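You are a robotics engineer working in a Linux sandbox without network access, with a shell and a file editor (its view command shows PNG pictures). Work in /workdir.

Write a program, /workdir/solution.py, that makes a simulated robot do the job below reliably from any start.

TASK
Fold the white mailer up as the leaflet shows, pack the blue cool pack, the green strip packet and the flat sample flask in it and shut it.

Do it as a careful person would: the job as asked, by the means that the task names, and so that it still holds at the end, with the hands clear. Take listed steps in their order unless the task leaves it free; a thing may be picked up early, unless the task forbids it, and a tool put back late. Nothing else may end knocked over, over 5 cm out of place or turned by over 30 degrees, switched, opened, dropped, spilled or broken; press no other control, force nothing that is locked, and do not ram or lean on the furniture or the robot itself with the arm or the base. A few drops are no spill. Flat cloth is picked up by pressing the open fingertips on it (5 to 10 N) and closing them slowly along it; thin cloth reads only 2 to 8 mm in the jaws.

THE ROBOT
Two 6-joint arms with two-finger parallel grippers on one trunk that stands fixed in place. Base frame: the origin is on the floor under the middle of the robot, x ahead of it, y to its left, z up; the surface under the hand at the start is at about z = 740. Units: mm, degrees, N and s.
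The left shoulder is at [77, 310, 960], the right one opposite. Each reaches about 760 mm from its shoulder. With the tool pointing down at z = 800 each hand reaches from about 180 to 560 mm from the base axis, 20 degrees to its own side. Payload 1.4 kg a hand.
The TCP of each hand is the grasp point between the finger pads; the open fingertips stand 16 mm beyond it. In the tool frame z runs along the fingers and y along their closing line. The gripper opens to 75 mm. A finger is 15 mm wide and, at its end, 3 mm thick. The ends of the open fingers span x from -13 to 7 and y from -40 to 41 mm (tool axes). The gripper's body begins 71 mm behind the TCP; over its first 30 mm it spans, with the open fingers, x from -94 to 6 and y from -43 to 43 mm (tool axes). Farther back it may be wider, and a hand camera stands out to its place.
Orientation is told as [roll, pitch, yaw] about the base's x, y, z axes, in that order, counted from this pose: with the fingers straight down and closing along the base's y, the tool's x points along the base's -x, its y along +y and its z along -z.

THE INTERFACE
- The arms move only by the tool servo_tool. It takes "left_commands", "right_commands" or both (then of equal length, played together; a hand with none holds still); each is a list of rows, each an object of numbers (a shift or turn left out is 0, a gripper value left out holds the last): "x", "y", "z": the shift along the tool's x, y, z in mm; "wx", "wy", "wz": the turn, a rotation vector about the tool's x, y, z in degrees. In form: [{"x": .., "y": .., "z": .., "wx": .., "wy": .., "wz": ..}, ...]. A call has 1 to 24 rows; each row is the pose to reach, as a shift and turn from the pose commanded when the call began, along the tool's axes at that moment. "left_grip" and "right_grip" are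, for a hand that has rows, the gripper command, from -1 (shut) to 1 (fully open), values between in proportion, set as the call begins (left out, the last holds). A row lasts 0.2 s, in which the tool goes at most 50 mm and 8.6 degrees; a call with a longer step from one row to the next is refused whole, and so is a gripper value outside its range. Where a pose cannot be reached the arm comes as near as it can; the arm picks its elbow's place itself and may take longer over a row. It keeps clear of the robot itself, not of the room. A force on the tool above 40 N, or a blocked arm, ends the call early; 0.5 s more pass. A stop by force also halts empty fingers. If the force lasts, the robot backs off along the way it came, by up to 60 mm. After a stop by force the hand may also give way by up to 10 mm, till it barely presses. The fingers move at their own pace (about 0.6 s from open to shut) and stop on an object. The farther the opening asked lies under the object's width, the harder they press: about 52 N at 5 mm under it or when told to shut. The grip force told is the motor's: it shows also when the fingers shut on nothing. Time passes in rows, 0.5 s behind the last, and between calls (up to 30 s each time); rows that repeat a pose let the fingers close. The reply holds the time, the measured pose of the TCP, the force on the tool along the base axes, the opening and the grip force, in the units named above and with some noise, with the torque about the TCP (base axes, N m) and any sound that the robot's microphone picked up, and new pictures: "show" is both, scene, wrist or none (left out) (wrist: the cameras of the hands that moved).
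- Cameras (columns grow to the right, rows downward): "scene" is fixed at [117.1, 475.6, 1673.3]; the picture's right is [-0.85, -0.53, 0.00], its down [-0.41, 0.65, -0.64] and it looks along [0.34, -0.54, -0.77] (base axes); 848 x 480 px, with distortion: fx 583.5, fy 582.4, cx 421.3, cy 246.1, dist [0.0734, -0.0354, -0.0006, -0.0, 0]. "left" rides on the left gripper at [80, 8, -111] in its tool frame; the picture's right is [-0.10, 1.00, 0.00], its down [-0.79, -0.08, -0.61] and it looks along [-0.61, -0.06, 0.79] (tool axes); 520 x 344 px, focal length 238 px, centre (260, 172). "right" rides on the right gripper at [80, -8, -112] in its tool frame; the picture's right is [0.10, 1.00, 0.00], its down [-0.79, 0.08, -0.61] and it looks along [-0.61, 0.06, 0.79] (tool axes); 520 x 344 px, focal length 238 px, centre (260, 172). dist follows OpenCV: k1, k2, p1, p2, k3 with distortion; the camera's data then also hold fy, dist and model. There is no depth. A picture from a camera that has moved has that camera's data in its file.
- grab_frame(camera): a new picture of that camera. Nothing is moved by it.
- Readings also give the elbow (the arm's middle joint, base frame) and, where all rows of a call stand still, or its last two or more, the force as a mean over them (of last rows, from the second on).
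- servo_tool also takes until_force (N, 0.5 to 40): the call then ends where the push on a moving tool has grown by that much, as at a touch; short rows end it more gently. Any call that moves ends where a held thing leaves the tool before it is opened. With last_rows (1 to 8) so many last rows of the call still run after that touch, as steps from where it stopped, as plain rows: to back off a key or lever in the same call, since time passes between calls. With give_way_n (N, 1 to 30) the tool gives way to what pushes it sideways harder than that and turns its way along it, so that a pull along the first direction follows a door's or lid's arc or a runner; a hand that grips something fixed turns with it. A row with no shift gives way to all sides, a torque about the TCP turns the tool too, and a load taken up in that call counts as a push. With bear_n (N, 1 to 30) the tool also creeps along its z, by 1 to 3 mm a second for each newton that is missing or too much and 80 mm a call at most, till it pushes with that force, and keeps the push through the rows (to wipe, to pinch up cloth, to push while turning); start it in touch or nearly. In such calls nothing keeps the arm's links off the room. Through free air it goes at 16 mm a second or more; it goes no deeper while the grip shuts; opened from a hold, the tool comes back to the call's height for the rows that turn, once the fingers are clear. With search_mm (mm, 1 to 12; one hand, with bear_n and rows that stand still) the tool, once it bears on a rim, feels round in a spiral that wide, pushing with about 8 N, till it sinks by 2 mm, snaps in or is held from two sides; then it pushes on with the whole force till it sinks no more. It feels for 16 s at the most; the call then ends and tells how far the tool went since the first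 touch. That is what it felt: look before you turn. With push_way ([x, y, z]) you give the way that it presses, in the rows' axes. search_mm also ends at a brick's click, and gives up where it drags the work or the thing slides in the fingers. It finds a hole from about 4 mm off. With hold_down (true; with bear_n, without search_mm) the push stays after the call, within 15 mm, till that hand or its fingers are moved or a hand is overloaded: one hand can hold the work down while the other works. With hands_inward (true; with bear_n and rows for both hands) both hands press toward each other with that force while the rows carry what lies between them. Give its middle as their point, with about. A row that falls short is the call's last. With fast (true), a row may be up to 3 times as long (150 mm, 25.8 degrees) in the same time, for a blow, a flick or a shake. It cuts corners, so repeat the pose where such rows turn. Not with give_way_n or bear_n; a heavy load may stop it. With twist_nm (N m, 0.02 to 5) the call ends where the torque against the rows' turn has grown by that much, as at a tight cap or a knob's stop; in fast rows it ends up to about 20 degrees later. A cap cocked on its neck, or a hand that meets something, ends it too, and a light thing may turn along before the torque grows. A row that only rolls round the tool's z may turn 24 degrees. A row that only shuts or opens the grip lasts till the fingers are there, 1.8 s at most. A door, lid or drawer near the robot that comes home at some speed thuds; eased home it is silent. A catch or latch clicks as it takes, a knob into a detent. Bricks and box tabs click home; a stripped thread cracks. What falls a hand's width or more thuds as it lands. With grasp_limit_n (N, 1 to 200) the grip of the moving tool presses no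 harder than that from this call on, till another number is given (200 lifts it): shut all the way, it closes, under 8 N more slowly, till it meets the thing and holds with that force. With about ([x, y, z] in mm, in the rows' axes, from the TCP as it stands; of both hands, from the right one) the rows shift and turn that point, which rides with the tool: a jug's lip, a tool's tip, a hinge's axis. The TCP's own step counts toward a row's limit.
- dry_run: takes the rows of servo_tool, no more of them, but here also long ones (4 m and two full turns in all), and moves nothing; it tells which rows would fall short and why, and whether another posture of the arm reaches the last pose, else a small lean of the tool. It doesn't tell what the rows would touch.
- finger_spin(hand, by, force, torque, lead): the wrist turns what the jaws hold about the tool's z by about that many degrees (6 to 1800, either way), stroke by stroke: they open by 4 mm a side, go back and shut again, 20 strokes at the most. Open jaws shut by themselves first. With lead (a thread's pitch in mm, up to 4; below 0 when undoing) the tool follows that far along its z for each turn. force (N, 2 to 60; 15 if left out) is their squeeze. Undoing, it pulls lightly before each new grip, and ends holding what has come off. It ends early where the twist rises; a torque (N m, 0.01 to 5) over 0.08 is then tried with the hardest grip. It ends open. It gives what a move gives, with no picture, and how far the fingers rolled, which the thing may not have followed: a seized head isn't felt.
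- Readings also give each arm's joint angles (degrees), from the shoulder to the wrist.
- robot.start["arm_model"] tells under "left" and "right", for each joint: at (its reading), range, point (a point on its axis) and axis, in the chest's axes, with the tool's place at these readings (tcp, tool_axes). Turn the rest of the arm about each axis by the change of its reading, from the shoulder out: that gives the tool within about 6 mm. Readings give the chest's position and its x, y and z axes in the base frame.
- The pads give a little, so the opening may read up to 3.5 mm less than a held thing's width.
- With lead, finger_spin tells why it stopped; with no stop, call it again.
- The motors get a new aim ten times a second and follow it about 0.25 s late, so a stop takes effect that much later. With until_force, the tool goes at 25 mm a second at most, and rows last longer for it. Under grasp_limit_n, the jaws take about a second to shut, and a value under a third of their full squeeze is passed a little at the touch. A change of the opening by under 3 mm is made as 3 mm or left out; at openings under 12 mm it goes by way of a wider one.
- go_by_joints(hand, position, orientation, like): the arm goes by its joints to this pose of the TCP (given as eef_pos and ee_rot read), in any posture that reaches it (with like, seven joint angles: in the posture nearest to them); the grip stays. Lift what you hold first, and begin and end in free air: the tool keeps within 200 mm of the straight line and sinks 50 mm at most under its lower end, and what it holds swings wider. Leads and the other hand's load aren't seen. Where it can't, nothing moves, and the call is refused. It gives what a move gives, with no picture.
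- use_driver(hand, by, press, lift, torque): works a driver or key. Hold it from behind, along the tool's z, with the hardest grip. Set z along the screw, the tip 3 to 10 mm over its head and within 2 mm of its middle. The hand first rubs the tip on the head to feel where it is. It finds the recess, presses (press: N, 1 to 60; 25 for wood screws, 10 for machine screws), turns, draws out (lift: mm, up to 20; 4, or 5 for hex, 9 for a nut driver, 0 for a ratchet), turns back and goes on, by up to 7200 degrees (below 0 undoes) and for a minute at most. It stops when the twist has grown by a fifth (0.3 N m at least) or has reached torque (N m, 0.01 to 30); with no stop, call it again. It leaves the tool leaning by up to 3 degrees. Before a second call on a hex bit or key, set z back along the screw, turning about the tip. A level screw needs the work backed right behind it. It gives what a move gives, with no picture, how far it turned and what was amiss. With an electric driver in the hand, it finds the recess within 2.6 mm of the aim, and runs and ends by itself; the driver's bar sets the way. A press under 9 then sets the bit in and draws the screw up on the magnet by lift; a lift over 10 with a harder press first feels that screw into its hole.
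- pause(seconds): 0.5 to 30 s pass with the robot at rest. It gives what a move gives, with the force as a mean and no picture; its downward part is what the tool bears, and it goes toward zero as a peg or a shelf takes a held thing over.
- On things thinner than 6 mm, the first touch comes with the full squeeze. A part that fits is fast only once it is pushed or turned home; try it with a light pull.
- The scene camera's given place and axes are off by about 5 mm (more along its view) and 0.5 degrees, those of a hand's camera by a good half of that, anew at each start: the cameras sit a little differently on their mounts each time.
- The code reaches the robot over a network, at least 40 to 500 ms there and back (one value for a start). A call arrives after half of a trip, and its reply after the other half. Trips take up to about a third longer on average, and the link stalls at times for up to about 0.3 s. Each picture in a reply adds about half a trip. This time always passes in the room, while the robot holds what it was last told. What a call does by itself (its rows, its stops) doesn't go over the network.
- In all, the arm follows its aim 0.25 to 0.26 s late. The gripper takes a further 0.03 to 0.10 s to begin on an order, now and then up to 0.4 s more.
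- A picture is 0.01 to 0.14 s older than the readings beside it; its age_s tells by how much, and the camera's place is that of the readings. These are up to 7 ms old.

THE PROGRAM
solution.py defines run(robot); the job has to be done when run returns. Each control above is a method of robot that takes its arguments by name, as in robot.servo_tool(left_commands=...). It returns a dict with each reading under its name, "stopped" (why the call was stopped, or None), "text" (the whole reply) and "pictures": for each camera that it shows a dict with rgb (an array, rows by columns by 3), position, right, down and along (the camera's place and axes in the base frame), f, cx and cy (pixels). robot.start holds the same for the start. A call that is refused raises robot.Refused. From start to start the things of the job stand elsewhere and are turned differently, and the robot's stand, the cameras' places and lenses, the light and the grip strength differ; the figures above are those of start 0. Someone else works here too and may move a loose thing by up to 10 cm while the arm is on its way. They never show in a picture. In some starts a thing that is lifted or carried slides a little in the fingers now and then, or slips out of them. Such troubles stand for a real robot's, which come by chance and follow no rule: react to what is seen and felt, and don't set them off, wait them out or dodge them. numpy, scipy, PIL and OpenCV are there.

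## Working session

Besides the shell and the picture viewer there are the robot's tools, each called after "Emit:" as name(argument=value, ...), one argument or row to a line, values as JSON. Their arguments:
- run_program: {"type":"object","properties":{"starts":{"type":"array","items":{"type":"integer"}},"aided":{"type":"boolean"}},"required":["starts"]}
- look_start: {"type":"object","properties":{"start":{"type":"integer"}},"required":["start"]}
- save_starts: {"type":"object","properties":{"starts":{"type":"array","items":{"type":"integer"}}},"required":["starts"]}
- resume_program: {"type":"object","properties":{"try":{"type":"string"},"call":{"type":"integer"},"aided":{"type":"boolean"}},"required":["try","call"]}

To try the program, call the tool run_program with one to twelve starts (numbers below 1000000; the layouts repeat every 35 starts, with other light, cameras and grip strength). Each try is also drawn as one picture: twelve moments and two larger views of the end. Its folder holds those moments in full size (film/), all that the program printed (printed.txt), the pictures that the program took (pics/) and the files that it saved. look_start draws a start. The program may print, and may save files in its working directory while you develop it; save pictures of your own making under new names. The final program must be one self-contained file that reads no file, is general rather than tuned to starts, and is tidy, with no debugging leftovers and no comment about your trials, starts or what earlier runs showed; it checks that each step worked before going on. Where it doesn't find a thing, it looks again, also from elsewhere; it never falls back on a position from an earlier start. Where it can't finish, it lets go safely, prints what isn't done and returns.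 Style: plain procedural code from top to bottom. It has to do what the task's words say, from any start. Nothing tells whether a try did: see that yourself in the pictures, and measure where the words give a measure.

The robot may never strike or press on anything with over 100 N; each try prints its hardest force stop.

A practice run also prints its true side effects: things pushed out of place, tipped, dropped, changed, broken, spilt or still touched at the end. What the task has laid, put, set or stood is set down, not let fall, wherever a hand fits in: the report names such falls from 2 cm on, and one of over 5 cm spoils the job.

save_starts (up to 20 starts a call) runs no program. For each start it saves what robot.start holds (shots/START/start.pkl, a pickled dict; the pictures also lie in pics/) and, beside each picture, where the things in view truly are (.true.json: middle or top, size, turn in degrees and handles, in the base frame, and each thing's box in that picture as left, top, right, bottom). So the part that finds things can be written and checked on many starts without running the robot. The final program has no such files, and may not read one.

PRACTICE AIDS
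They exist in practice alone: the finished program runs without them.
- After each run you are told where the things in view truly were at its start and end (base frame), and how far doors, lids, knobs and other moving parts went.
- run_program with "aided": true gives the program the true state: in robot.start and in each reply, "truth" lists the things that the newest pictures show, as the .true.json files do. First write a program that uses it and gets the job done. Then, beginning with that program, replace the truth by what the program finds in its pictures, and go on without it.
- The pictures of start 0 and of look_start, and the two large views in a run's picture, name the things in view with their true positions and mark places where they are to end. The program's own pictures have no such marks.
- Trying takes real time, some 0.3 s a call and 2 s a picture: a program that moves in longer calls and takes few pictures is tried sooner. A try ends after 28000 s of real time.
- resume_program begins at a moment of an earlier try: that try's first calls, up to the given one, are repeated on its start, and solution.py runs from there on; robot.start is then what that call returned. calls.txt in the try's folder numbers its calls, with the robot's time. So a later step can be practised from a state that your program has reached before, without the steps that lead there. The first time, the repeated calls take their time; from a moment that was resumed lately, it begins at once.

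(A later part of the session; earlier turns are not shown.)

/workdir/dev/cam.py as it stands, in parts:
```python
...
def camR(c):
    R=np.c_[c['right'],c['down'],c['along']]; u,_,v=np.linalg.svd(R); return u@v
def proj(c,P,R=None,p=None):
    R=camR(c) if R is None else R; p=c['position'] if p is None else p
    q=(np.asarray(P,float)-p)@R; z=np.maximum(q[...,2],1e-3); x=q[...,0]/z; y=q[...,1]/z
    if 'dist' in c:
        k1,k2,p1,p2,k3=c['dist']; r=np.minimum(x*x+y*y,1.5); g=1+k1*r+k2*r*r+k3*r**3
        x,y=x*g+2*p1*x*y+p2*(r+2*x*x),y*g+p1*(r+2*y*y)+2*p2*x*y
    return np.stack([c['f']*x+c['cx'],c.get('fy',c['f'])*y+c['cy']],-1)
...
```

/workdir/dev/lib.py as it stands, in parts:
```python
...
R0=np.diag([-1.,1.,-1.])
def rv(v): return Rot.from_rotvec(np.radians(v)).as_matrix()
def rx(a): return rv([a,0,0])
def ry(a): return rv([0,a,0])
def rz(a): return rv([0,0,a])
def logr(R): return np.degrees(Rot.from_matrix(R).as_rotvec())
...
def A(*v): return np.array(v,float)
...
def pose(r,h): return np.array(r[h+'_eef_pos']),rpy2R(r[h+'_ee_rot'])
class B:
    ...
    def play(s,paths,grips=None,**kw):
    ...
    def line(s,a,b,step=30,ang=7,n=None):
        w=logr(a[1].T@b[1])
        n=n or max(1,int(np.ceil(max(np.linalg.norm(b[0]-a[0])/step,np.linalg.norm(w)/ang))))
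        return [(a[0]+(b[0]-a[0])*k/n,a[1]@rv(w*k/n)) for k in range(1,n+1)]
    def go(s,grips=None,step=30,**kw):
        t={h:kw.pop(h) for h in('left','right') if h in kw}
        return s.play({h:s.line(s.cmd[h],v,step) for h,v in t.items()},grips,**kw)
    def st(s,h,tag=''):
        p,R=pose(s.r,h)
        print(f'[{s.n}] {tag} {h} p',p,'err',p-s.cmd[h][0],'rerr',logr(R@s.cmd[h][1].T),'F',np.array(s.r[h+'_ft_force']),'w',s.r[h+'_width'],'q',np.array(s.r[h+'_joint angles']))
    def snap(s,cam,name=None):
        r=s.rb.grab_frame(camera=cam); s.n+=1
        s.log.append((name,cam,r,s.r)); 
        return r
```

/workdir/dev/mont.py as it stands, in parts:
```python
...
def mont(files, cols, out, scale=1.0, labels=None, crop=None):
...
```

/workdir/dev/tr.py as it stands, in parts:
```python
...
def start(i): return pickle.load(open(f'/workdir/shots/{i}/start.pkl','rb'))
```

View /workdir/dev/z.png

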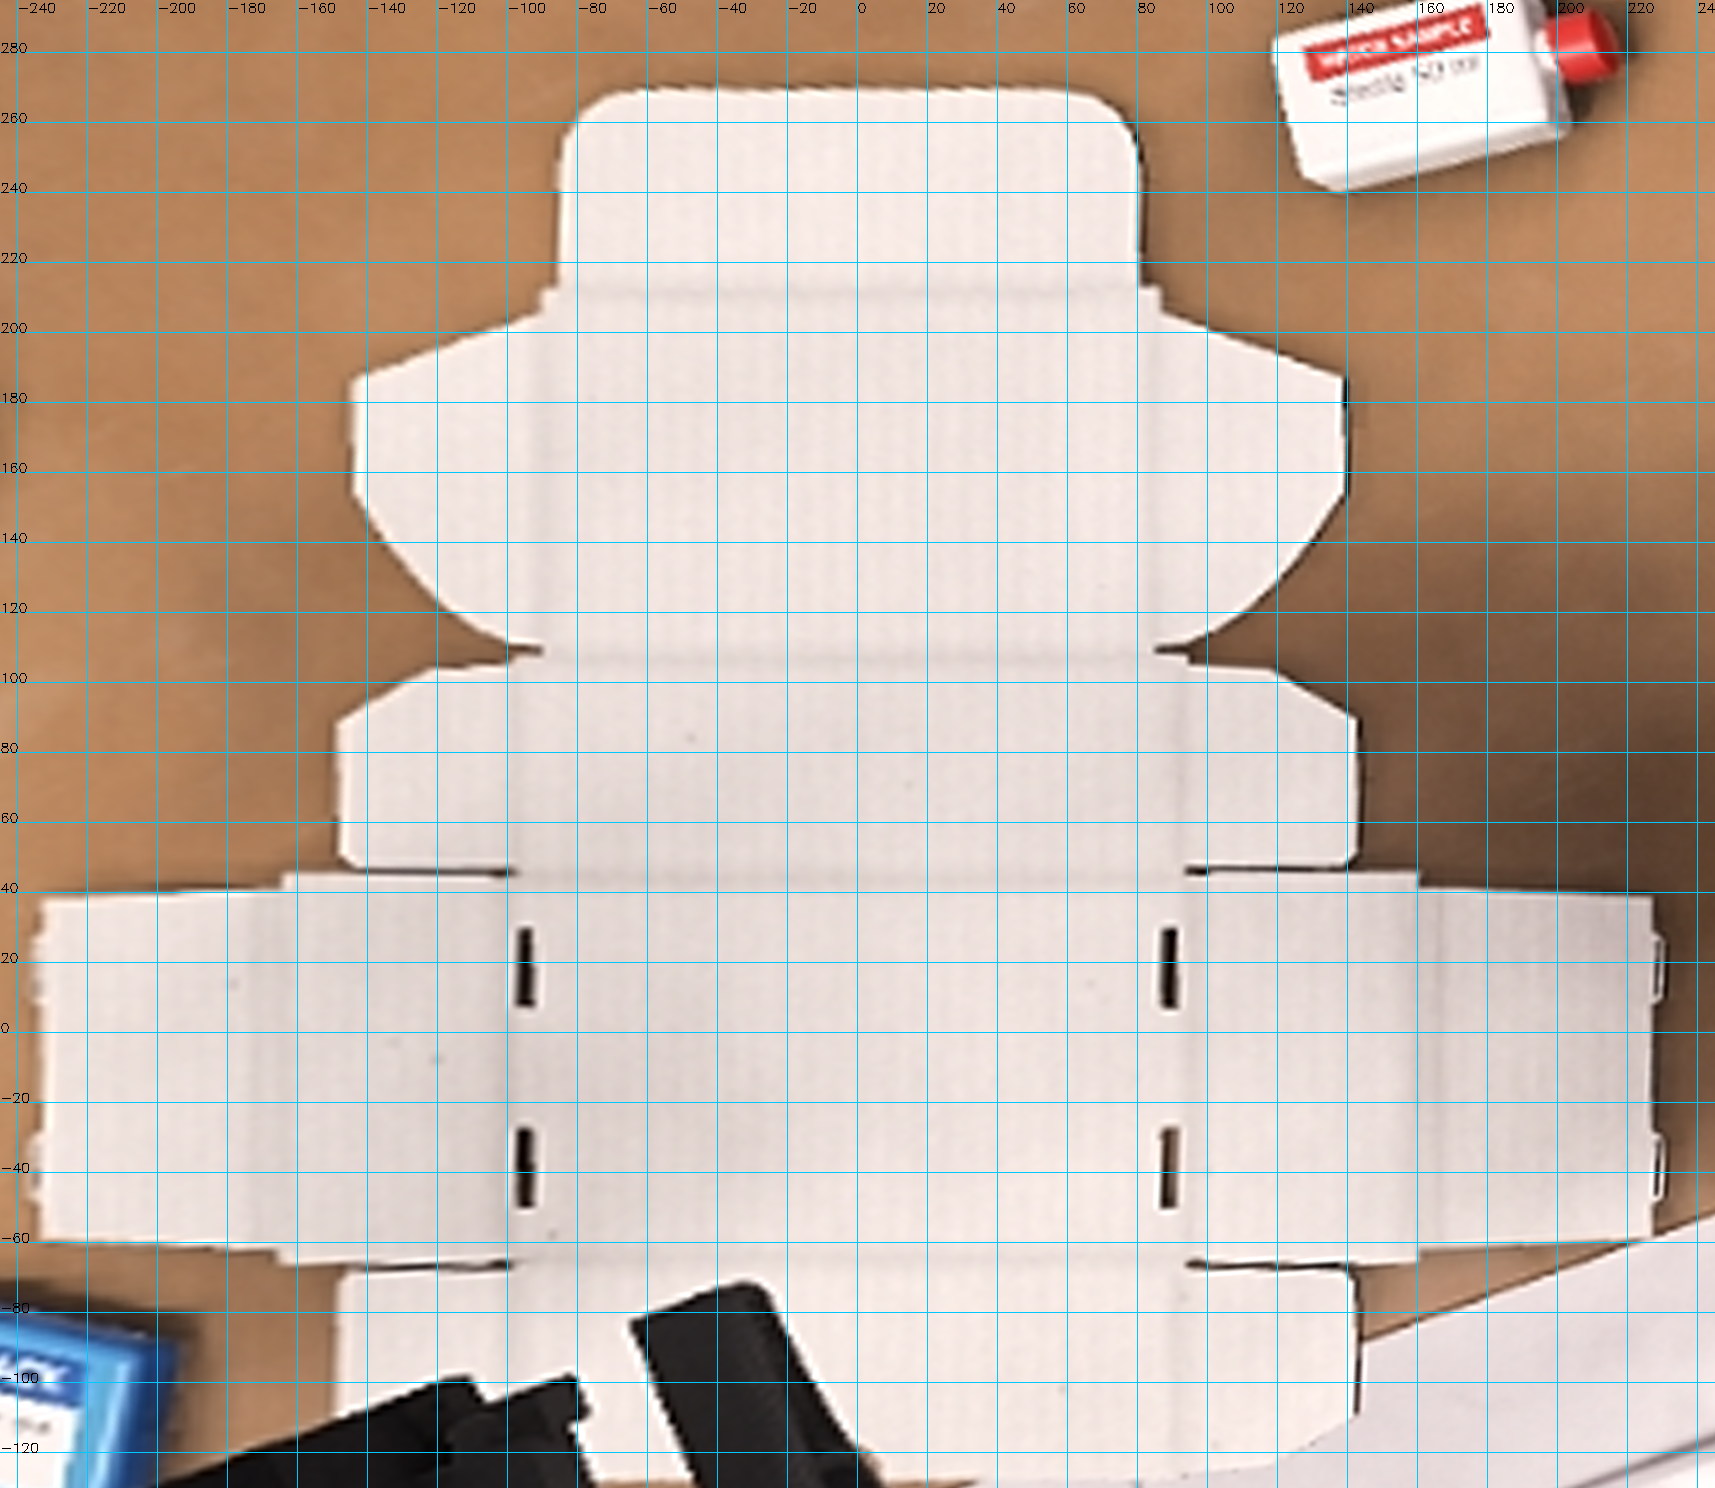

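```bash
cd /workdir/dev; cat >> lib.py <<'E'

SG={'left':-1,'right':1}
LO=A(-148,-88,2,-88,2,-118); HI=A(173,118,175,88,178,118)
TOOL=np.array([[0,0,1.],[0,1,0],[-1,0,0]])
def q6(r,h): q=np.array(r[h+'_joint angles']); return q[[0,1,3,4,5,6]]
def fk(h,q,full=False):
    s=SG[h]; R=rz(s*q[0]); p0=A(60,-300*s,960); p1=p0+R@A(20,0,0); ax=[A(0,0,s),R[:,1],R[:,1],R[:,1]]
    R=R@ry(q[1]); p2=p1+R@A(0,0,264)
    R=R@ry(q[2]-90); p3=p2+R@A(245,0,60)
    R=R@ry(q[3]); p4=p3+R@A(74,0,0); ax.append(-s*R[:,2])
    R=R@rz(-s*(q[4]-90)); ax.append(s*R[:,0]); R=R@rx(s*q[5])
    p=p4+R@A(166.3,0,-44)
    if full: return p,R@TOOL,np.array([p0,p1,p2,p3,p4,p4]),np.array(ax)
    return p,R@TOOL
def ik(h,p,R):
    s=SG[h]; W=p-R@A(44,0,166.3)-A(60,-300*s,960); az=np.degrees(np.arctan2(W[1],W[0]))
    M=rz(-az)@R@TOOL.T; z=M[:,0]
    b=np.degrees(np.arcsin(np.clip(z[1],-1,1))); a=np.degrees(np.arctan2(-z[2],z[0]))
    if a<-90:a+=360
    N=(ry(a)@rz(b)).T@M; c=np.degrees(np.arctan2(N[2,1],N[1,1]))
    u=np.hypot(W[0],W[1])-20-74*np.cos(np.radians(a)); v=W[2]+74*np.sin(np.radians(a)); d=np.hypot(u,v); L1,L2=264,np.hypot(245,60)
    ce=(d*d-L1*L1-L2*L2)/(2*L1*L2); e=np.degrees(np.arccos(np.clip(ce,-1,1)))
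    q2=np.degrees(np.arctan2(u,v)-np.arctan2(L2*np.sin(np.radians(e)),L1+L2*np.cos(np.radians(e))))
    q3=e+np.degrees(np.arctan2(60,245))
    q=A(s*az,q2,q3,a-q2-(q3-90),90-s*b,s*c)
    return q,min((q-LO).min(),(HI-q).min(),(L1+L2-d)*.5)
E
cat > blank.py <<'E'
import numpy as np
HALF=[(0,277.5),(62,277.5),(70,276),(77,271.5),(81.5,265),(83,257),(83,221.5),(88.4,221.5),(88.4,215.3),(140.5,196),(140.5,164),(132,151),(122,139),(110,128.5),(98,121.5),(90,119.5),(96,117),(96,114.5),(120,113),(144,99),(144,60),(141,56),(162,55.3),(162,52),(227.5,49),(227.5,38),(231,36),(231,21),(227.5,19),(227.5,-19),(231,-21),(231,-36),(227.5,-38),(227.5,-49),(162,-52),(162,-55.3),(141,-56),(144,-60),(144,-99),(120,-113),(96,-114.5),(96,-117),(10,-117),(7,-110),(0,-107)]
OUT=np.array(HALF+[(-x,y) for x,y in HALF[-2:0:-1]],float)
E
cat > ../solution.py <<'E'
import sys,os
sys.path.insert(0,'/workdir/dev')
from lib import *
def run(robot):
    b=B(robot)
    m=robot.start['truth'][0]; c=np.array(m['centre']); print(m)
    rng=np.random.default_rng(1)
    home={'left':(A(300,380,950),R0),'right':(A(300,-380,950),R0)}
    b.go(**home)
    for h in ('left','right'):
        k=0
        while k<16:
            p=c+A(rng.uniform(-60,120),rng.uniform(-80,80),rng.uniform(70,170))
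            az=np.degrees(np.arctan2(p[1]+300*SG[h],p[0]-60))
            R=rz(az+rng.uniform(-20,20))@ry(-rng.uniform(-5,50))@rx(rng.uniform(-20,20))@rz(rng.uniform(-100,100))@R0
            cam=p+R@A(80,0,-111); v=R@A(-.61,0,.79)
            if v[2]>-.5: continue
            g=cam+v*(741-cam[2])/v[2]
            if np.linalg.norm(g-c-A(50,0,0))>110: continue
            path=b.line(b.cmd[h],(p,R))
            if min(ik(h,*x)[1] for x in path)<6: continue
            k+=1
            b.go(**{h:(p,R)}); b.play({h:[b.cmd[h]]*2}); b.st(h); b.snap(h)
        b.go(**{h:home[h]})
    pickle.dump([(n,cam,r['pictures'][cam],{k:v for k,v in s.items() if k!='pictures'}) for n,cam,r,s in b.log],open('log.pkl','wb'))
E
python3 -c "
from lib import *; from tr import *
for i in range(3):
  s=start(i)
  for h in SG:
    q=q6(s,h); p,R=fk(h,q); print(q,ik(h,p,R),p-pose(s,h)[0],logr(R@pose(s,h)[1].T))
"
```

```text
[-29.7   5.7  98.6  75.7  90.3 -29.6] (array([-29.7,   5.7,  98.6,  75.7,  90.3, -29.6]), np.float64(12.30000000000004)) [ 0.1 -0.2  0.1] [-0.  -0.1  0. ]
[30.6 14.7 94.3 70.6 89.6 30.4] (array([30.6, 14.7, 94.3, 70.6, 89.6, 30.4]), np.float64(17.399999999999977)) [-0.2 -0.1  0. ] [-0.1  0.1  0. ]
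[-0.1 12.8 90.3 76.7 90.4 -0.2] (array([-0.1, 12.8, 90.3, 76.7, 90.4, -0.2]), np.float64(11.29999999999994)) [ 0.  -0.1  0.3] [ 0.  -0.1  0. ]
[46.4 21.4 85.3 73.  89.6 46.2] (array([46.4, 21.4, 85.3, 73. , 89.6, 46.2]), np.float64(15.000000000000028)) [-0.1  0.3  0.3] [ 0.1 -0.   0. ]
[17.4 15.1 93.6 70.7 89.9 17.4] (array([17.4, 15.1, 93.6, 70.7, 89.9, 17.4]), np.float64(17.299999999999955)) [-0.3  0.1 -0.2] [ 0. -0.  0.]
[43.9 16.6 91.7 71.5 90.2 43.7] (array([43.9, 16.6, 91.7, 71.5, 90.2, 43.7]), np.float64(16.499999999999957)) [0.  0.2 0.2] [-0.   0.  -0.1]
```

Emit:
run_program(
  starts=[27,21],
  aided=true,
)

```text
start 27: the program ran to its end; ended at 130 s after 100 calls; force stops 0; side effects: none; picture: runs/004_start27/film.png
truly, at the start (base frame, mm): white mailer middle [361.0, 37.0, 741.0], turned -91.0 degrees; blue cool pack middle [421.0, 439.0, 748.0], turned 39.0 degrees; white mailer inside top [365.0, 37.0, 743.0], turned -91.0 degrees; green strip packet middle [592.0, 240.0, 748.0], turned -155.0 degrees; flat sample flask middle [461.0, -242.0, 750.0], turned 96.0 degrees; white mailer left inner wall middle [364.0, 236.0, 741.0], turned to 0.0 degrees (shut 90.0, open 0.0); white mailer right outer wall middle [359.0, -93.0, 741.0], turned to -0.0 degrees (shut 90.0, open 0.0); white mailer right front ear middle [275.0, -80.0, 741.0], turned to -0.0 degrees (shut 90.0, open 0.0); white mailer right wall top middle [359.0, -128.0, 741.0], turned to 0.0 degrees (shut 90.0, open 0.0); white mailer left wall top middle [363.0, 202.0, 741.0], turned to 0.0 degrees (shut 90.0, open 0.0); white mailer right inner wall middle [358.0, -162.0, 741.0], turned to 0.0 degrees (shut 90.0, open 0.0); white mailer left outer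 wall middle [363.0, 167.0, 741.0], turned to -0.0 degrees (shut 90.0, open 0.0); white mailer right back ear middle [443.0, -83.0, 741.0], turned to 0.0 degrees (shut 90.0, open 0.0); white mailer front wall middle [276.0, 38.0, 741.0], turned to 0.0 degrees (shut 90.0, open 0.0); white mailer left front ear middle [278.0, 157.0, 741.0], turned to -0.0 degrees (shut 90.0, open 0.0); white mailer left back ear middle [447.0, 155.0, 741.0], turned to 0.0 degrees (shut 90.0, open 0.0)
truly, at the end (base frame, mm): white mailer middle [361.0, 37.0, 741.0], turned -91.0 degrees; blue cool pack middle [421.0, 439.0, 748.0], turned 39.0 degrees; white mailer inside top [365.0, 37.0, 743.0], turned -91.0 degrees; green strip packet middle [592.0, 240.0, 748.0], turned -155.0 degrees; flat sample flask middle [461.0, -242.0, 750.0], turned 96.0 degrees; white mailer left inner wall middle [364.0, 236.0, 741.0], turned to 0.0 degrees (shut 90.0, open 0.0); white mailer left wall top middle [363.0, 202.0, 741.0], turned to 0.0 degrees (shut 90.0, open 0.0); white mailer left outer wall middle [363.0, 167.0, 741.0], turned to -0.0 degrees (shut 90.0, open 0.0); white mailer left front ear middle [278.0, 157.0, 741.0], turned to -0.0 degrees (shut 90.0, open 0.0); white mailer right inner wall middle [358.0, -162.0, 741.0], turned to 0.0 degrees (shut 90.0, open 0.0); white mailer right wall top middle [359.0, -128.0, 741.0], turned to 0.0 degrees (shut 90.0, open 0.0); white mailer left back ear middle [447.0, 155.0, 741.0], turned to 0.0 degrees (shut 90.0, open 0.0); white mailer right outer wall middle [359.0, -93.0, 741.0], turned to -0.0 degrees (shut 90.0, open 0.0); white mailer right front ear middle [275.0, -80.0, 741.0], turned to -0.0 degrees (shut 90.0, open 0.0);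 white mailer left lid wing middle [532.0, 145.0, 741.0], turned to 0.0 degrees (shut 90.0, open 0.0); white mailer right back ear middle [443.0, -83.0, 741.0], turned to 0.0 degrees (shut 90.0, open 0.0)
truly, parts that move: white mailer left inner wall turns from 90 (shut) to 0 (open) degrees: 0 at the start, 0 to 0 on the way, 0 at the end; white mailer right outer wall turns from 90 (shut) to 0 (open) degrees: -0 at the start, -0 to -0 on the way, -0 at the end; white mailer right front ear turns from 90 (shut) to 0 (open) degrees: -0 at the start, -0 to -0 on the way, -0 at the end; white mailer right wall top turns from 90 (shut) to 0 (open) degrees: 0 at the start, 0 to 0 on the way, 0 at the end; white mailer left wall top turns from 90 (shut) to 0 (open) degrees: 0 at the start, 0 to 0 on the way, 0 at the end; white mailer right inner wall turns from 90 (shut) to 0 (open) degrees: 0 at the start, 0 to 0 on the way, 0 at the end; white mailer left outer wall turns from 90 (shut) to 0 (open) degrees: -0 at the start, -0 to -0 on the way, -0 at the end; white mailer right back ear turns from 90 (shut) to 0 (open) degrees: 0 at the start, 0 to 0 on the way, 0 at the end
eft p [352.3 102.5 862.1] err [ 1.3 -0.5 -0.4] rerr [-0.3  0.1  0.3] F [ 1.5  0.3 -0.1] w 74.9 q [ 37.   26.1   0.   99.   50.2  88.7 -29.3]
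[52]  right p [421.8 -15.5 846.6] err [-0.8 -5.1  0.3] rerr [ 0.2  0.3 -0.9] F [-0.8 -1.1  0.2] w 74.9 q [ 49.7  35.6   0.   95.4  33.5 107.8 -82.8]
[55]  right p [386.3  19.  874.8] err [-0.6  0.3  2.4] rerr [ 0.  -0.4  0.8] F [-1.  -0.2 -0.2] w 74.9 q [ 46.4  58.    0.   42.2  79.2  91.3 -16.5]
[58]  right p [307.5 -28.7 828.3] err [-0.4 -0.4 -3.7] rerr [-1.   0.3  0.6] F [ 0.1  1.6 -1. ] w 74.9 q [ 28.8  25.1   0.  122.8  14.   57.6  51.8]
[61]  right p [401.1  47.2 819.1] err [ 0.  -1.6 -5.1] rerr [-0.5  0.7 -0.3] F [ 1.1  1.1 -0.1] w 74.9 q [ 51.3  35.9   0.  100.6  18.7  91.7 -85.9]
[64]  right p [365.7  46.3 899.1] err [-0.3  0.7 -4.5] rerr [-0.7 -0.2  0.7] F [ 0.1  1.1 -1.2] w 74.9 q [42.9 49.5  0.  52.8 72.1 83.  34.8]
[67]  right p [304.7   4.4 885.5] err [ 0.1  1.2 -3.6] rerr [-0.3  0.8 -0.8] F [1.1 2.1 1.1] w 74.9 q [52.9 38.2  0.  75.1 66.5 98.1 15.6]
[70]  right p [317.9   7.4 833.6] err [ 1.8  0.4 -2.9] rerr [-0.4  0.6  0.3] F [ 0.7  0.8 -0.5] w 74.9 q [ 54.   29.7   0.  101.2  33.4 104.6  19.6]
[73]  right p [373.2  34.5 861.8] err [-1.2 -0.1  3.7] rerr [ 0.  -0.5 -0.1] F [-2.9 -2.3 -0.4] w 74.9 q [ 49.7  53.7   0.   53.   69.8  92.8 -18.8]
[76]  right p [362.3  66.3 827.4] err [ 0.7 -1.  -5.4] rerr [-0.5  0.7  0.3] F [1.1 1.2 0. ] w 74.9 q [ 49.3  37.2   0.   91.5  36.9 101.5  97.4]
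[79]  right p [339.1  52.5 857.5] err [-1.3 -0.4 -6.5] rerr [-0.8  0.5 -0.5] F [-0.5  1.  -0.1] w 74.9 q [ 41.8  29.8   0.  101.1  24.7  74.5  49.9]
[82]  right p [367.5  -3.2 818.4] err [ 0.3 -0.5 -3.7] rerr [-0.2  0.9 -0.4] F [ 0.5  1.2 -0.6] w 74.9 q [ 56.1  26.8   0.  124.   -6.1 109.3 -57.3]
[85]  right p [440.8  -2.9 843.9] err [0.1 1.1 3.4] rerr [-0.1 -0.8  0.4] F [-1.7 -1.1 -0.2] w 74.9 q [ 44.3  41.9   0.   80.3  41.1  95.7 -56.1]
[88]  right p [452.1 -18.2 891.6] err [-4.3  1.4 -5.6] rerr [0.  0.6 0. ] F [-1.  -0.9 -1.3] w 74.9 q [ 43.5  42.    0.   69.4  60.3  97.6 -87.7]
[91]  right p [323.1  28.3 818.1] err [ 2.2  0.  -3.9] rerr [-0.5  0.5  0.3] F [ 0.5  0.6 -0.8] w 74.9 q [ 42.1  25.    0.  121.2   6.2  81.2  75.5]
[95]  right p [468.2 -28.9 832.3] err [0.8 2.7 5.7] rerr [ 0.2 -0.3 -0.4] F [-0.8  0.7  0.3] w 74.9 q [  40.7   30.9    0.   125.7  -23.6   96.1 -102.6]
[98]  right p [444.3  18.1 898.5] err [ 0.9 -0.8  1.7] rerr [0.3 0.1 0.3] F [-1.1 -1.8 -0.6] w 74.9 q [ 49.5  46.9   0.   61.6  61.5 105.7 -74.6]

start 21: the program ran to its end; ended at 155 s after 100 calls; force stops 0; side effects: none; picture: runs/004_start21/film.png
truly, at the start (base frame, mm): white mailer middle [365.0, -31.0, 741.0], turned -84.0 degrees; blue cool pack middle [347.0, 325.0, 748.0], turned 82.0 degrees; white mailer inside top [369.0, -31.0, 743.0], turned -84.0 degrees; green strip packet middle [449.0, 249.0, 748.0], turned -41.0 degrees; flat sample flask middle [422.0, -344.0, 750.0], turned -16.0 degrees; white mailer right front ear middle [294.0, -158.0, 741.0], turned to -0.0 degrees (shut 90.0, open 0.0); white mailer front wall middle [280.0, -40.0, 741.0], turned to -0.0 degrees (shut 90.0, open 0.0); white mailer right outer wall middle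 [378.0, -161.0, 741.0], turned to -0.0 degrees (shut 90.0, open 0.0); white mailer right wall top middle [382.0, -195.0, 741.0], turned to 0.0 degrees (shut 90.0, open 0.0); white mailer right inner wall middle [386.0, -229.0, 741.0], turned to 0.0 degrees (shut 90.0, open 0.0); white mailer right back ear middle [461.0, -141.0, 741.0], turned to 0.0 degrees (shut 90.0, open 0.0); white mailer left inner wall middle [344.0, 167.0, 741.0], turned to 0.0 degrees (shut 90.0, open 0.0); white mailer back wall middle [450.0, -22.0, 741.0], turned to -0.0 degrees (shut 90.0, open 0.0); white mailer left wall top middle [348.0, 133.0, 741.0], turned to 0.0 degrees (shut 90.0, open 0.0); white mailer left front ear middle [269.0, 78.0, 741.0], turned to -0.0 degrees (shut 90.0, open 0.0); white mailer left outer wall middle [351.0, 98.0, 741.0], turned to -0.0 degrees (shut 90.0, open 0.0)
truly, at the end (base frame, mm): white mailer middle [365.0, -31.0, 741.0], turned -84.0 degrees; blue cool pack middle [347.0, 325.0, 748.0], turned 82.0 degrees; white mailer inside top [369.0, -31.0, 743.0], turned -84.0 degrees; green strip packet middle [449.0, 249.0, 748.0], turned -41.0 degrees; flat sample flask middle [422.0, -344.0, 750.0], turned -16.0 degrees; white mailer right inner wall middle [386.0, -229.0, 741.0], turned to 0.0 degrees (shut 90.0, open 0.0); white mailer right wall top middle [382.0, -195.0, 741.0], turned to 0.0 degrees (shut 90.0, open 0.0); white mailer left inner wall middle [344.0, 167.0, 741.0], turned to 0.0 degrees (shut 90.0, open 0.0); white mailer right front ear middle [294.0, -158.0, 741.0], turned to -0.0 degrees (shut 90.0, open 0.0); white mailer right outer wall middle [378.0, -161.0, 741.0], turned to -0.0 degrees (shut 90.0, open 0.0);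 white mailer left wall top middle [348.0, 133.0, 741.0], turned to 0.0 degrees (shut 90.0, open 0.0); white mailer left outer wall middle [351.0, 98.0, 741.0], turned to -0.0 degrees (shut 90.0, open 0.0); white mailer right back ear middle [461.0, -141.0, 741.0], turned to 0.0 degrees (shut 90.0, open 0.0); white mailer left front ear middle [269.0, 78.0, 741.0], turned to -0.0 degrees (shut 90.0, open 0.0); white mailer left back ear middle [436.0, 96.0, 741.0], turned to 0.0 degrees (shut 90.0, open 0.0); white mailer front wall middle [280.0, -40.0, 741.0], turned to -0.0 degrees (shut 90.0, open 0.0)
truly, parts that move: white mailer right front ear turns from 90 (shut) to 0 (open) degrees: -0 at the start, -0 to -0 on the way, -0 at the end; white mailer front wall turns from 90 (shut) to 0 (open) degrees: -0 at the start, -0 to -0 on the way, -0 at the end; white mailer right outer wall turns from 90 (shut) to 0 (open) degrees: -0 at the start, -0 to -0 on the way, -0 at the end; white mailer right wall top turns from 90 (shut) to 0 (open) degrees: 0 at the start, 0 to 0 on the way, 0 at the end; white mailer right inner wall turns from 90 (shut) to 0 (open) degrees: 0 at the start, 0 to 0 on the way, 0 at the end; white mailer right back ear turns from 90 (shut) to 0 (open) degrees: 0 at the start, 0 to 0 on the way, 0 at the end; white mailer left inner wall turns from 90 (shut) to 0 (open) degrees: 0 at the start, 0 to 0 on the way, 0 at the end; white mailer back wall turns from 90 (shut) to 0 (open) degrees: -0 at the start, -0 to -0 on the way, -0 at the end
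.6 -29.4]
[48]  left p [425.9 -77.2 839. ] err [-0.7  1.2 -7.3] rerr [ 0.6  0.7 -0.5] F [ 2.2 -2.  -0.2] w 75.0 q [35.8 50.6  0.  70.7 43.6 72.4 84.3]
[52]  right p [389.8 -49.6 874.6] err [-1.1 -0.3  2.2] rerr [ 0.8 -0.1 -0.7] F [-2.9 -2.  -0.3] w 75.0 q [ 39.   44.    0.   67.6  67.6  90.5 -15.3]
[55]  right p [311.5 -96.7 828.3] err [-0.4 -0.4 -3.7] rerr [-0.9  0.4  0.2] F [ 1.5 -0.5 -0.5] w 75.0 q [ 17.4  18.4   0.  133.1  12.   56.8  49. ]
[58]  right p [377.2 -24.5 830.7] err [1.7 1.2 3.9] rerr [ 0.9  0.2 -0.4] F [0.2 0.3 0.1] w 75.0 q [ 47.2  30.5   0.  102.   29.8  95.1 -44.9]
[61]  right p [403.6 -19.5 819.1] err [-1.5 -0.3 -5.1] rerr [-0.8  0.4 -0.5] F [1.8 1.  0.2] w 75.0 q [ 45.9  28.4   0.  113.4  13.5  92.7 -84.8]
[64]  right p [459.6 -75.9 830.6] err [ 0.5 -0.3  2.9] rerr [-0.1 -0.6  0.4] F [-1.3 -0.4  0.6] w 75.0 q [24.1 59.8  0.  50.1 70.1 79.5 14.8]
[67]  right p [370.8 -21.4 899.6] err [ 0.8  1.  -4. ] rerr [0.1 0.5 0.1] F [ 1.4 -0.4  0.6] w 75.0 q [35.2 36.9  0.  74.6 63.  81.9 34.4]
[70]  right p [309.1 -64.7 886.3] err [ 0.5  0.1 -2.8] rerr [-0.   0.9 -0.6] F [ 1.4  0.7 -0.8] w 75.0 q [45.3 27.1  0.  92.2 60.2 97.8 15.4]
[73]  right p [319.1 -61.5 833.7] err [-1.  -0.5 -2.8] rerr [-0.2  0.8  0.2] F [ 1.2  1.2 -0.5] w 75.0 q [ 47.   20.5   0.  115.   29.  104.5  20.4]
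[76]  right p [376.9 -34.6 861.3] err [-1.5 -1.2  3.2] rerr [ 0.1 -0.5 -0.2] F [-2.5 -2.1 -0.5] w 75.0 q [ 43.   41.1   0.   75.6  59.8  92.7 -18.6]
[79]  right p [364.9  -0.9 828.7] err [-0.7 -0.2 -4.1] rerr [-0.4  0.9  0.3] F [1.9 0.5 0.3] w 75.0 q [ 43.1  27.8   0.  106.5  31.3 101.4  97.4]
[82]  right p [342.5 -15.4 857. ] err [-1.9 -0.3 -7. ] rerr [-1.   0.4 -0.5] F [ 1.   0.4 -0.9] w 75.0 q [ 34.2  20.7   0.  114.8  20.3  74.4  48.8]
[85]  right p [370.9 -69.7 820.2] err [-0.3  1.  -1.9] rerr [ 0.1  1.1 -0.2] F [ 0.4  0.3 -0.6] w 75.0 q [ 50.2  20.2   0.  134.1  -9.2 110.  -55.8]
[88]  right p [443.7 -72.  842.5] err [-1.  0.  2.] rerr [-0.  -0.4  0.2] F [-1.7 -0.7  0.1] w 75.0 q [ 37.5  34.4   0.   93.2  35.8  95.6 -55.5]
[91]  right p [456.8 -86.9 890.8] err [-3.6  0.7 -6.4] rerr [ 0.1  0.8 -0.2] F [-0.2  0.   0. ] w 75.0 q [ 36.6  34.5   0.   82.   55.6  97.6 -87.1]
[94]  right p [323.6 -40.5 819.2] err [-1.3 -0.8 -2.8] rerr [-0.3  0.8  0.3] F [ 1.3  0.7 -0.5] w 75.0 q [ 33.7  16.4   0.  134.    2.3  80.3  74.5]
[98]  right p [472.1 -98.7 831.3] err [0.7 0.9 4.7] rerr [-0.1 -0.1 -0.2] F [ 0.4 -0.4  0.1] w 75.0 q [  33.7   26.7    0.   133.7  -27.    96.3 -102.6]
```

```bash
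cd /workdir/dev; cat > fit.py <<'E'
from lib import *; from cam import *; from blank import OUT
from scipy.ndimage import map_coordinates
def samples(poly,step=5,closed=True):
    P=[];N=[]
    for a,b in zip(poly,np.roll(poly,-1,0)):
        L=np.linalg.norm(b-a); n=int(L/step+.5)
        if L<4.5: continue
        for t in (np.arange(n)+.5)/n: P.append(a+(b-a)*t); N.append(A(-(b-a)[1],(b-a)[0])/L)
    return np.array(P),np.array(N)
OP,ON=samples(OUT)
def edges(img,uv,n,w):
    s=np.arange(-w-3,w+3.01,.5); X=uv[:,None,:]+n[:,None,:]*s[None,:,None]
    v=np.stack([map_coordinates(img[...,k],[X[...,1],X[...,0]],order=1,mode='nearest') for k in range(3)],-1)
    b=v[...,2]; g=(b[:,:-2]-b[:,2:])[:,5:-5]
    ins=v[:,:-12]; out=v[:,12:]
    ok=(ins[...,2]>.8*ins[...,0])&(ins[...,2]>90)&(out[...,0]>1.25*out[...,2])&(out[...,0]>45)
    g=g*ok; sc=g*np.exp(-.5*(s[6:-6]/w)**2); k=np.argmax(sc,1); i=np.arange(len(k)); k=np.clip(k,1,g.shape[1]-2)
    a,c,d=g[i,k-1],g[i,k],g[i,k+1]; off=np.clip((a-d)/(2*(a-2*c+d)-1e-6),-1,1)
    H,W=img.shape[:2]
    return s[6:-6][k]+off*.5,(c>12)&(uv[:,0]>3)&(uv[:,0]<W-4)&(uv[:,1]>3)&(uv[:,1]<H-4)
def fitcam(c,org,yaw,x0=None):
    img=cv2.GaussianBlur(c['rgb'].astype(np.float32),(0,0),.6)
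    P=np.c_[OP,np.zeros(len(OP))]@rz(yaw).T+A(org[0],org[1],742.3); N=np.c_[ON,np.zeros(len(OP))]@rz(yaw).T
    Rc=camR(c); piv=c['position']+Rc[:,2]*120
    def cam(x): r=rv(x[3:]); return r@Rc,piv+r@(c['position']-piv)+x[:3]
    f=lambda x,Q: proj(c,Q,*cam(x))
    x=np.zeros(6) if x0 is None else x0.copy()
    for w in (25,25,18,12,8,5,3,2,2):
        uv=f(x,P); T=f(x,P+np.cross(A(0,0,1),N)*.5)-uv; n=np.c_[T[:,1],-T[:,0]]; n/=np.linalg.norm(n,axis=1)[:,None]+1e-9
        n*=np.sign(((f(x,P+N*.5)-uv)*n).sum(1))[:,None]
        d,ok=edges(img,uv,n,w)
        J=np.stack([((f(x+e*.01,P)-uv)*n).sum(1)/.01 for e in np.eye(6)],1)[ok]; d=d[ok]; dx=np.zeros(6)
        for it in range(6):
            wt=1/(1+((d-J@dx)/max(w/4,.5))**2)**2
            dx=np.linalg.solve(J.T@(J*wt[:,None])+np.eye(6)*.05,J.T@(wt*d)-.05*x)
        x=x+dx
    return x,cam(x),ok.sum(),np.median(abs(d-J@dx)),uv,ok
E
cat > e1.py <<'E'
from fit import *; from mont import mont
import sys
res=[];ims=[]
for st,org,yaw in ((27,(361.3,37),-90.8),(21,(365,-31),-84)):
  for n,h,c,s in pickle.load(open(f'../runs/004_start{st}/log.pkl','rb')):
    x,(Rc,pc),k,e,uv,ok=fitcam(c,org,yaw)
    p,R=pose(s,h); r=Rc@camR(c).T; pt=pc+r@(p-c['position'])
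    res.append((st,h,q6(s,h),p,R,pt,r@R,k,e,c['position'],camR(c),pc,Rc))
    if len(res)%2: print(st,h,k,'%.2f'%e,'dp',pt-p,'dr',logr(r),'tool',R.T@logr(r))
    im=c['rgb'][:,:,::-1].copy()
    for (u,v),o in zip(uv,ok):
        if abs(u)<2000 and abs(v)<2000: cv2.circle(im,(int(u),int(v)),1,(0,255,0) if o else (0,0,255),-1)
    ims.append(im)
pickle.dump(res,open('e1.pkl','wb')); mont(ims[::8],4,'z.png',.8)
E
python3 e1.py
```

```text
27 left 142 0.17 dp [  7.   11.6 -15.1] dr [ 2.9  2.9 -0.3] tool [-3.9  1.4  0.3]
27 left 131 0.19 dp [  8.4  11.1 -10.5] dr [ 3.5  2.5 -0.5] tool [-1.8  3.9 -0.7]
27 left 195 0.23 dp [  7.3  16.6 -13.9] dr [ 3.4  2.4 -0.4] tool [-4.1 -0.   0.6]
27 left 151 0.22 dp [11.7 11.1 -6.8] dr [ 4.2  2.2 -0.2] tool [0.3 4.6 1.4]
27 left 212 0.25 dp [ 8.9  7.6 -8. ] dr [ 3.7  2.7 -0.3] tool [1.6 4.  1.5]
27 left 109 0.18 dp [ 4.4  5.5 -6.6] dr [ 2.7  1.6 -0.7] tool [ 2.   2.6 -0.2]
27 left 205 0.21 dp [ 5.4  2.9 -6.2] dr [ 2.8  2.6 -0.7] tool [ 1.1  3.8 -0.1]
27 left 142 0.41 dp [  3.9   6.1 -12.5] dr [ 3.9  2.8 -0.3] tool [-4.3  2.1 -0.3]
27 right 118 0.19 dp [-1.   7.3 -3.9] dr [ 0.8 -1.2 -0.4] tool [1.3 0.3 0.7]
27 right 167 0.24 dp [ 1.4  1.9 -5.7] dr [ 0.2 -1.5  0.1] tool [-0.5 -1.  -1. ]
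27 right 196 0.29 dp [ 2.2  2.1 -7.7] dr [ 0.4 -1.3  0.2] tool [-0.2 -1.3 -0.4]
27 right 217 0.18 dp [ 3.1  4.9 -3.4] dr [ 0.3 -1.1 -0.4] tool [ 0.4 -1.   0.5]
27 right 174 0.20 dp [ 0.7 -2.4 -4.3] dr [ 0.7 -0.8 -0.3] tool [-1.  -0.1  0.4]
27 right 144 0.16 dp [-0.1  5.7  0.2] dr [ 0.7 -1.1 -0.1] tool [ 1.3 -0.3  0.2]
27 right 171 0.23 dp [-3.4  9.6 -5.3] dr [ 0.9 -1.3 -0.1] tool [1.5 0.2 0.2]
27 right 129 0.15 dp [-4.2  8.2 -0.3] dr [ 1.  -1.7  0.2] tool [ 1.9  0.6 -0.2]
21 left 141 0.15 dp [ 3.5  2.4 -3.7] dr [ 1.3 -1.3  0.3] tool [-0.7 -1.6  0.5]
21 left 101 0.09 dp [ 3.   2.  -4.6] dr [ 1.1 -1.3 -0.1] tool [-1.6 -0.4  0.5]
21 left 119 0.10 dp [ 3.7  2.  -5.1] dr [ 1.2 -1.8  0.1] tool [-0.  -2.1  0.4]
21 left 138 0.24 dp [ 1.9 -1.1 -1.8] dr [ 0.7 -1.3 -0.2] tool [-1.4  0.3  0.4]
21 left 141 0.17 dp [ 1.1 -2.1 -1.8] dr [ 1.  -0.9 -0.2] tool [-1.   0.7  0.4]
21 left 105 0.21 dp [ 1.5 -2.2 -2.8] dr [ 1.  -1.3 -0.4] tool [-1.4  0.9  0.4]
21 left 140 0.29 dp [ 3.   1.4 -6.8] dr [ 1.4 -1.8 -0.2] tool [-0.6 -2.1  0.6]
21 left 150 0.27 dp [ 2.5 -1.7 -2.4] dr [ 0.8 -1.1 -0.3] tool [-1.3  0.5  0.4]
21 right 163 0.24 dp [-0.8  3.1 -5.9] dr [ 2.1 -1.3 -1.8] tool [-0.1 -2.4  1.8]
21 right 107 0.15 dp [-0.7  3.4 -3.4] dr [ 2.6 -0.9 -1.2] tool [ 1.2 -2.2  1.7]
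21 right 153 0.18 dp [-2.   4.4 -6. ] dr [ 1.4 -1.9 -1.8] tool [-1.1 -2.4  1.3]
21 right 192 0.18 dp [-2.4  5.9 -7.3] dr [ 2.3 -1.6 -2. ] tool [-1.1 -2.2  2.4]
21 right 163 0.16 dp [-1.9  4.3 -4.8] dr [ 2.1 -1.1 -1.4] tool [ 0.  -2.3  1.6]
21 right 153 0.16 dp [-2.5  2.4 -1. ] dr [ 2.4 -1.2 -0.9] tool [-2.5 -1.1  0.7]
21 right 129 0.15 dp [-1.9  3.9 -2.2] dr [ 2.3 -1.3 -1.3] tool [ 1.5 -1.8  1.7]
21 right 191 0.17 dp [-2.   2.7  1.6] dr [ 2.2 -1.5 -1.5] tool [-2.7 -0.5  1.4]
```

View /workdir/dev/z.png

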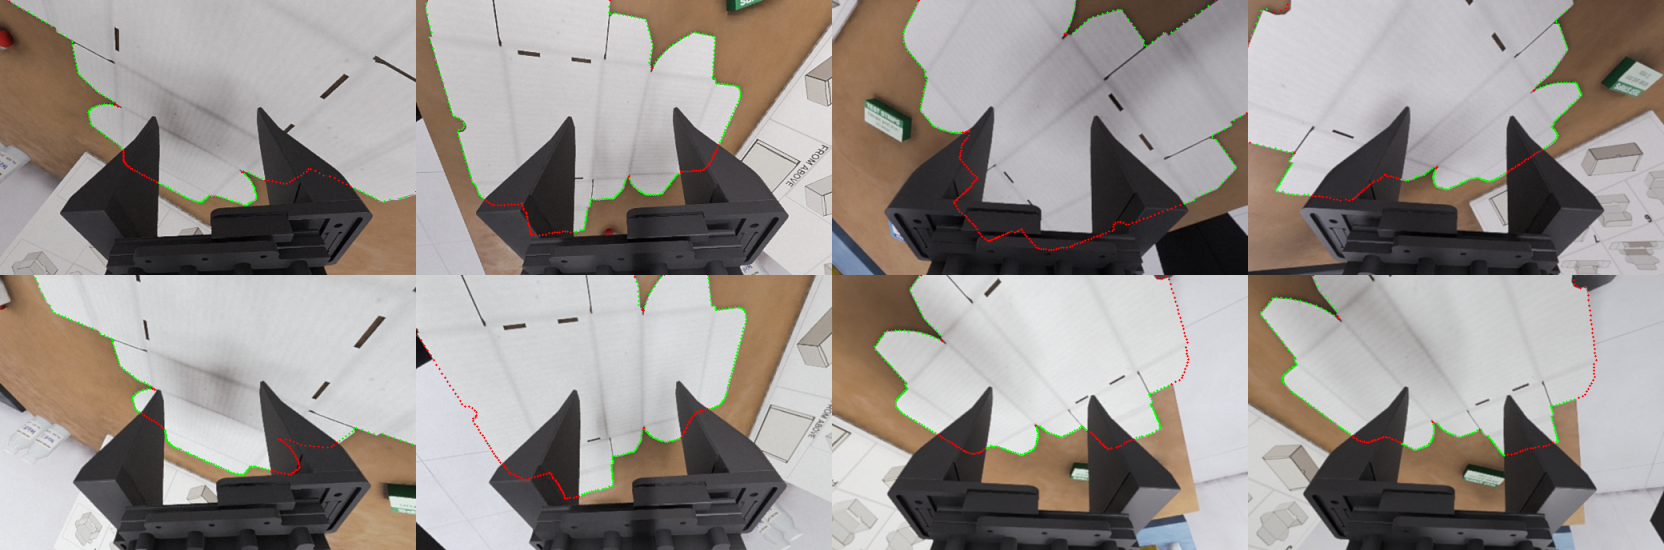

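```bash
cd /workdir/dev; cat > e2.py <<'E'
from lib import *
from scipy.optimize import least_squares
res=pickle.load(open('e1.pkl','rb'))
def grav(h,q):
    p,R,pts,ax=fk(h,q,True)
    ms=[(1.0,(pts[1]+pts[2])/2,1),(.9,(pts[2]+pts[3])/2,2),(.4,(pts[3]+pts[4])/2,3),(.4,pts[4],4),(.7,p+R@A(-35,0,-100),5)]
    return np.array([sum(np.cross(c-pts[j],A(0,0,-9.81*m))@ax[j] for m,c,k in ms if k>=j)/1000 for j in range(6)])
np.set_printoptions(precision=2)
for st in (27,21):
  for h in SG:
    D=[r for r in res if r[0]==st and r[1]==h]
    for mode in ('off','off+cam','off+cam+comp','off+cam+comp+base'):
        def f(x,raw=False):
            o=[]
            for _,_,q,p,R,pt,Rt,k,e,pc0,Rc0,pc,Rc in D:
                q=ik(h,p,R)[0]
                cp=R.T@(pc0-p); cR=R.T@Rc0
                qq=q+x[:6]
                if 'comp' in mode: qq=qq+x[12:18]*grav(h,q)
                p2,R2=fk(h,qq)
                if 'cam' in mode: cp=cp+x[6:9]; cR=rv(x[9:12])@cR
                pe=p2+R2@cp; Re=R2@cR
                if 'base' in mode: pe=rv(x[21:24])@(pe-A(400,0,740))+A(400,0,740)+x[18:21]; Re=rv(x[21:24])@Re
                r=Rc@Re.T
                o.append(np.r_[pc+r@(p2-pe)-p2,logr(r)*2])
            o=np.array(o)
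            return o if raw else np.r_[o.ravel(),x*np.r_[[.1]*6,[.3]*3,[2]*3,[.3]*6,[.3]*3,[1]*3]]
        s=least_squares(f,np.zeros(24),loss='soft_l1'); o=f(s.x,True)
        print(st,h,mode,'rms',np.sqrt((o**2).mean(0))/[1,1,1,2,2,2])
        if mode in('off+cam+comp',): print('    ',s.x[:6],s.x[6:12],s.x[12:18])
E
python3 e2.py
```

```text
27 left off rms [2.2  4.62 2.71 0.4  0.39 0.28]
27 left off+cam rms [1.76 4.16 2.12 0.44 0.24 0.29]
27 left off+cam+comp rms [1.35 3.94 1.27 0.46 0.3  0.28]
     [-0.99  4.93 -4.25  4.55  1.02 -1.6 ] [-3.59  1.95  6.28 -0.18  0.4  -0.08] [-0.   -0.26  0.11  1.01 -0.72 -0.56]
27 left off+cam+comp+base rms [0.96 2.75 0.62 0.4  0.22 0.31]
27 right off rms [2.18 3.48 0.86 0.25 0.26 0.32]
27 right off+cam rms [1.02 1.66 0.7  0.21 0.31 0.29]
27 right off+cam+comp rms [0.8  1.51 0.68 0.29 0.21 0.3 ]
     [ 0.54 -1.05  0.57 -2.04  0.55  0.43] [-4.25 -0.92  4.11  0.2   0.05  0.05] [ 0.    0.03  0.26 -0.15  0.88  0.4 ]
27 right off+cam+comp+base rms [0.62 1.26 0.53 0.17 0.14 0.26]
21 left off rms [1.52 2.13 0.89 0.22 0.28 0.22]
21 left off+cam rms [1.02 1.34 0.8  0.18 0.23 0.24]
21 left off+cam+comp rms [1.01 1.38 0.69 0.17 0.23 0.24]
     [ 0.56  0.63 -0.   -0.77  1.8  -0.03] [-2.21  0.22  0.81  0.13 -0.24 -0.01] [ 0.   -0.06  0.13  0.04  0.14  0.77]
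21 left off+cam+comp+base rms [0.98 1.24 0.67 0.17 0.21 0.21]
21 right off rms [2.37 2.17 0.96 0.29 0.3  0.27]
21 right off+cam rms [1.78 1.73 1.14 0.22 0.28 0.23]
21 right off+cam+comp rms [1.34 1.44 1.02 0.31 0.24 0.23]
     [ 0.41 -2.9   2.35 -3.4  -0.3   1.94] [-0.1  -1.55  4.64 -0.23  0.02  0.07] [ 0.    0.11  0.15  0.06  1.82 -1.06]
21 right off+cam+comp+base rms [0.99 1.19 0.8  0.23 0.2  0.2 ]
```

```bash
cd /workdir/dev; cat > e3.py <<'E'
from lib import *; from cam import *; from tr import *; from mont import mont
ims=[]
for i in range(4):
  s=start(i)
  for h in SG:
    c=s['pictures'][h]; p,R=pose(s,h)
    print(i,h,R.T@(c['position']-p),c['f'],s[h+'_width'], logr(R.T@camR(c)))
    im=cv2.resize(c['rgb'][105:205,150:370,::-1],None,fx=4,fy=4,interpolation=cv2.INTER_CUBIC)
    im=(255*(im/255.)**.6).astype(np.uint8)
    for y in (-37.5,37.5):
      for x,z in ((7,16),(-8,16),(7,0)):
        u,v=proj(c,p+R@A(x,y,z)); cv2.circle(im,(int((u-150+.5)*4),int((v-105+.5)*4)),3,(0,0,255),-1)
    ims.append(im)
mont(ims[:6],2,'z.png')
E
python3 e3.py
```

```text
0 left [  78.5    6.4 -111.6] 238.1 75.0 [-28.5 -31.4  91.7]
0 right [  79.9   -7.8 -112.4] 238.1 75.0 [-30.6 -27.7  81.1]
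1 left [  78.6    6.3 -111.2] 238.1 75.0 [-28.4 -31.3  91.7]
1 right [  79.8   -7.7 -112.2] 238.1 75.0 [-30.6 -27.6  81.2]
2 left [  78.7    6.4 -111.4] 238.1 75.0 [-28.6 -31.4  91.8]
2 right [  79.8   -7.8 -112.4] 238.1 75.0 [-30.6 -27.8  81.1]
3 left [  78.4    6.3 -111.4] 238.1 75.0 [-28.4 -31.5  91.8]
3 right [  80.1   -7.8 -112.2] 238.1 75.0 [-30.5 -27.9  81.2]
```

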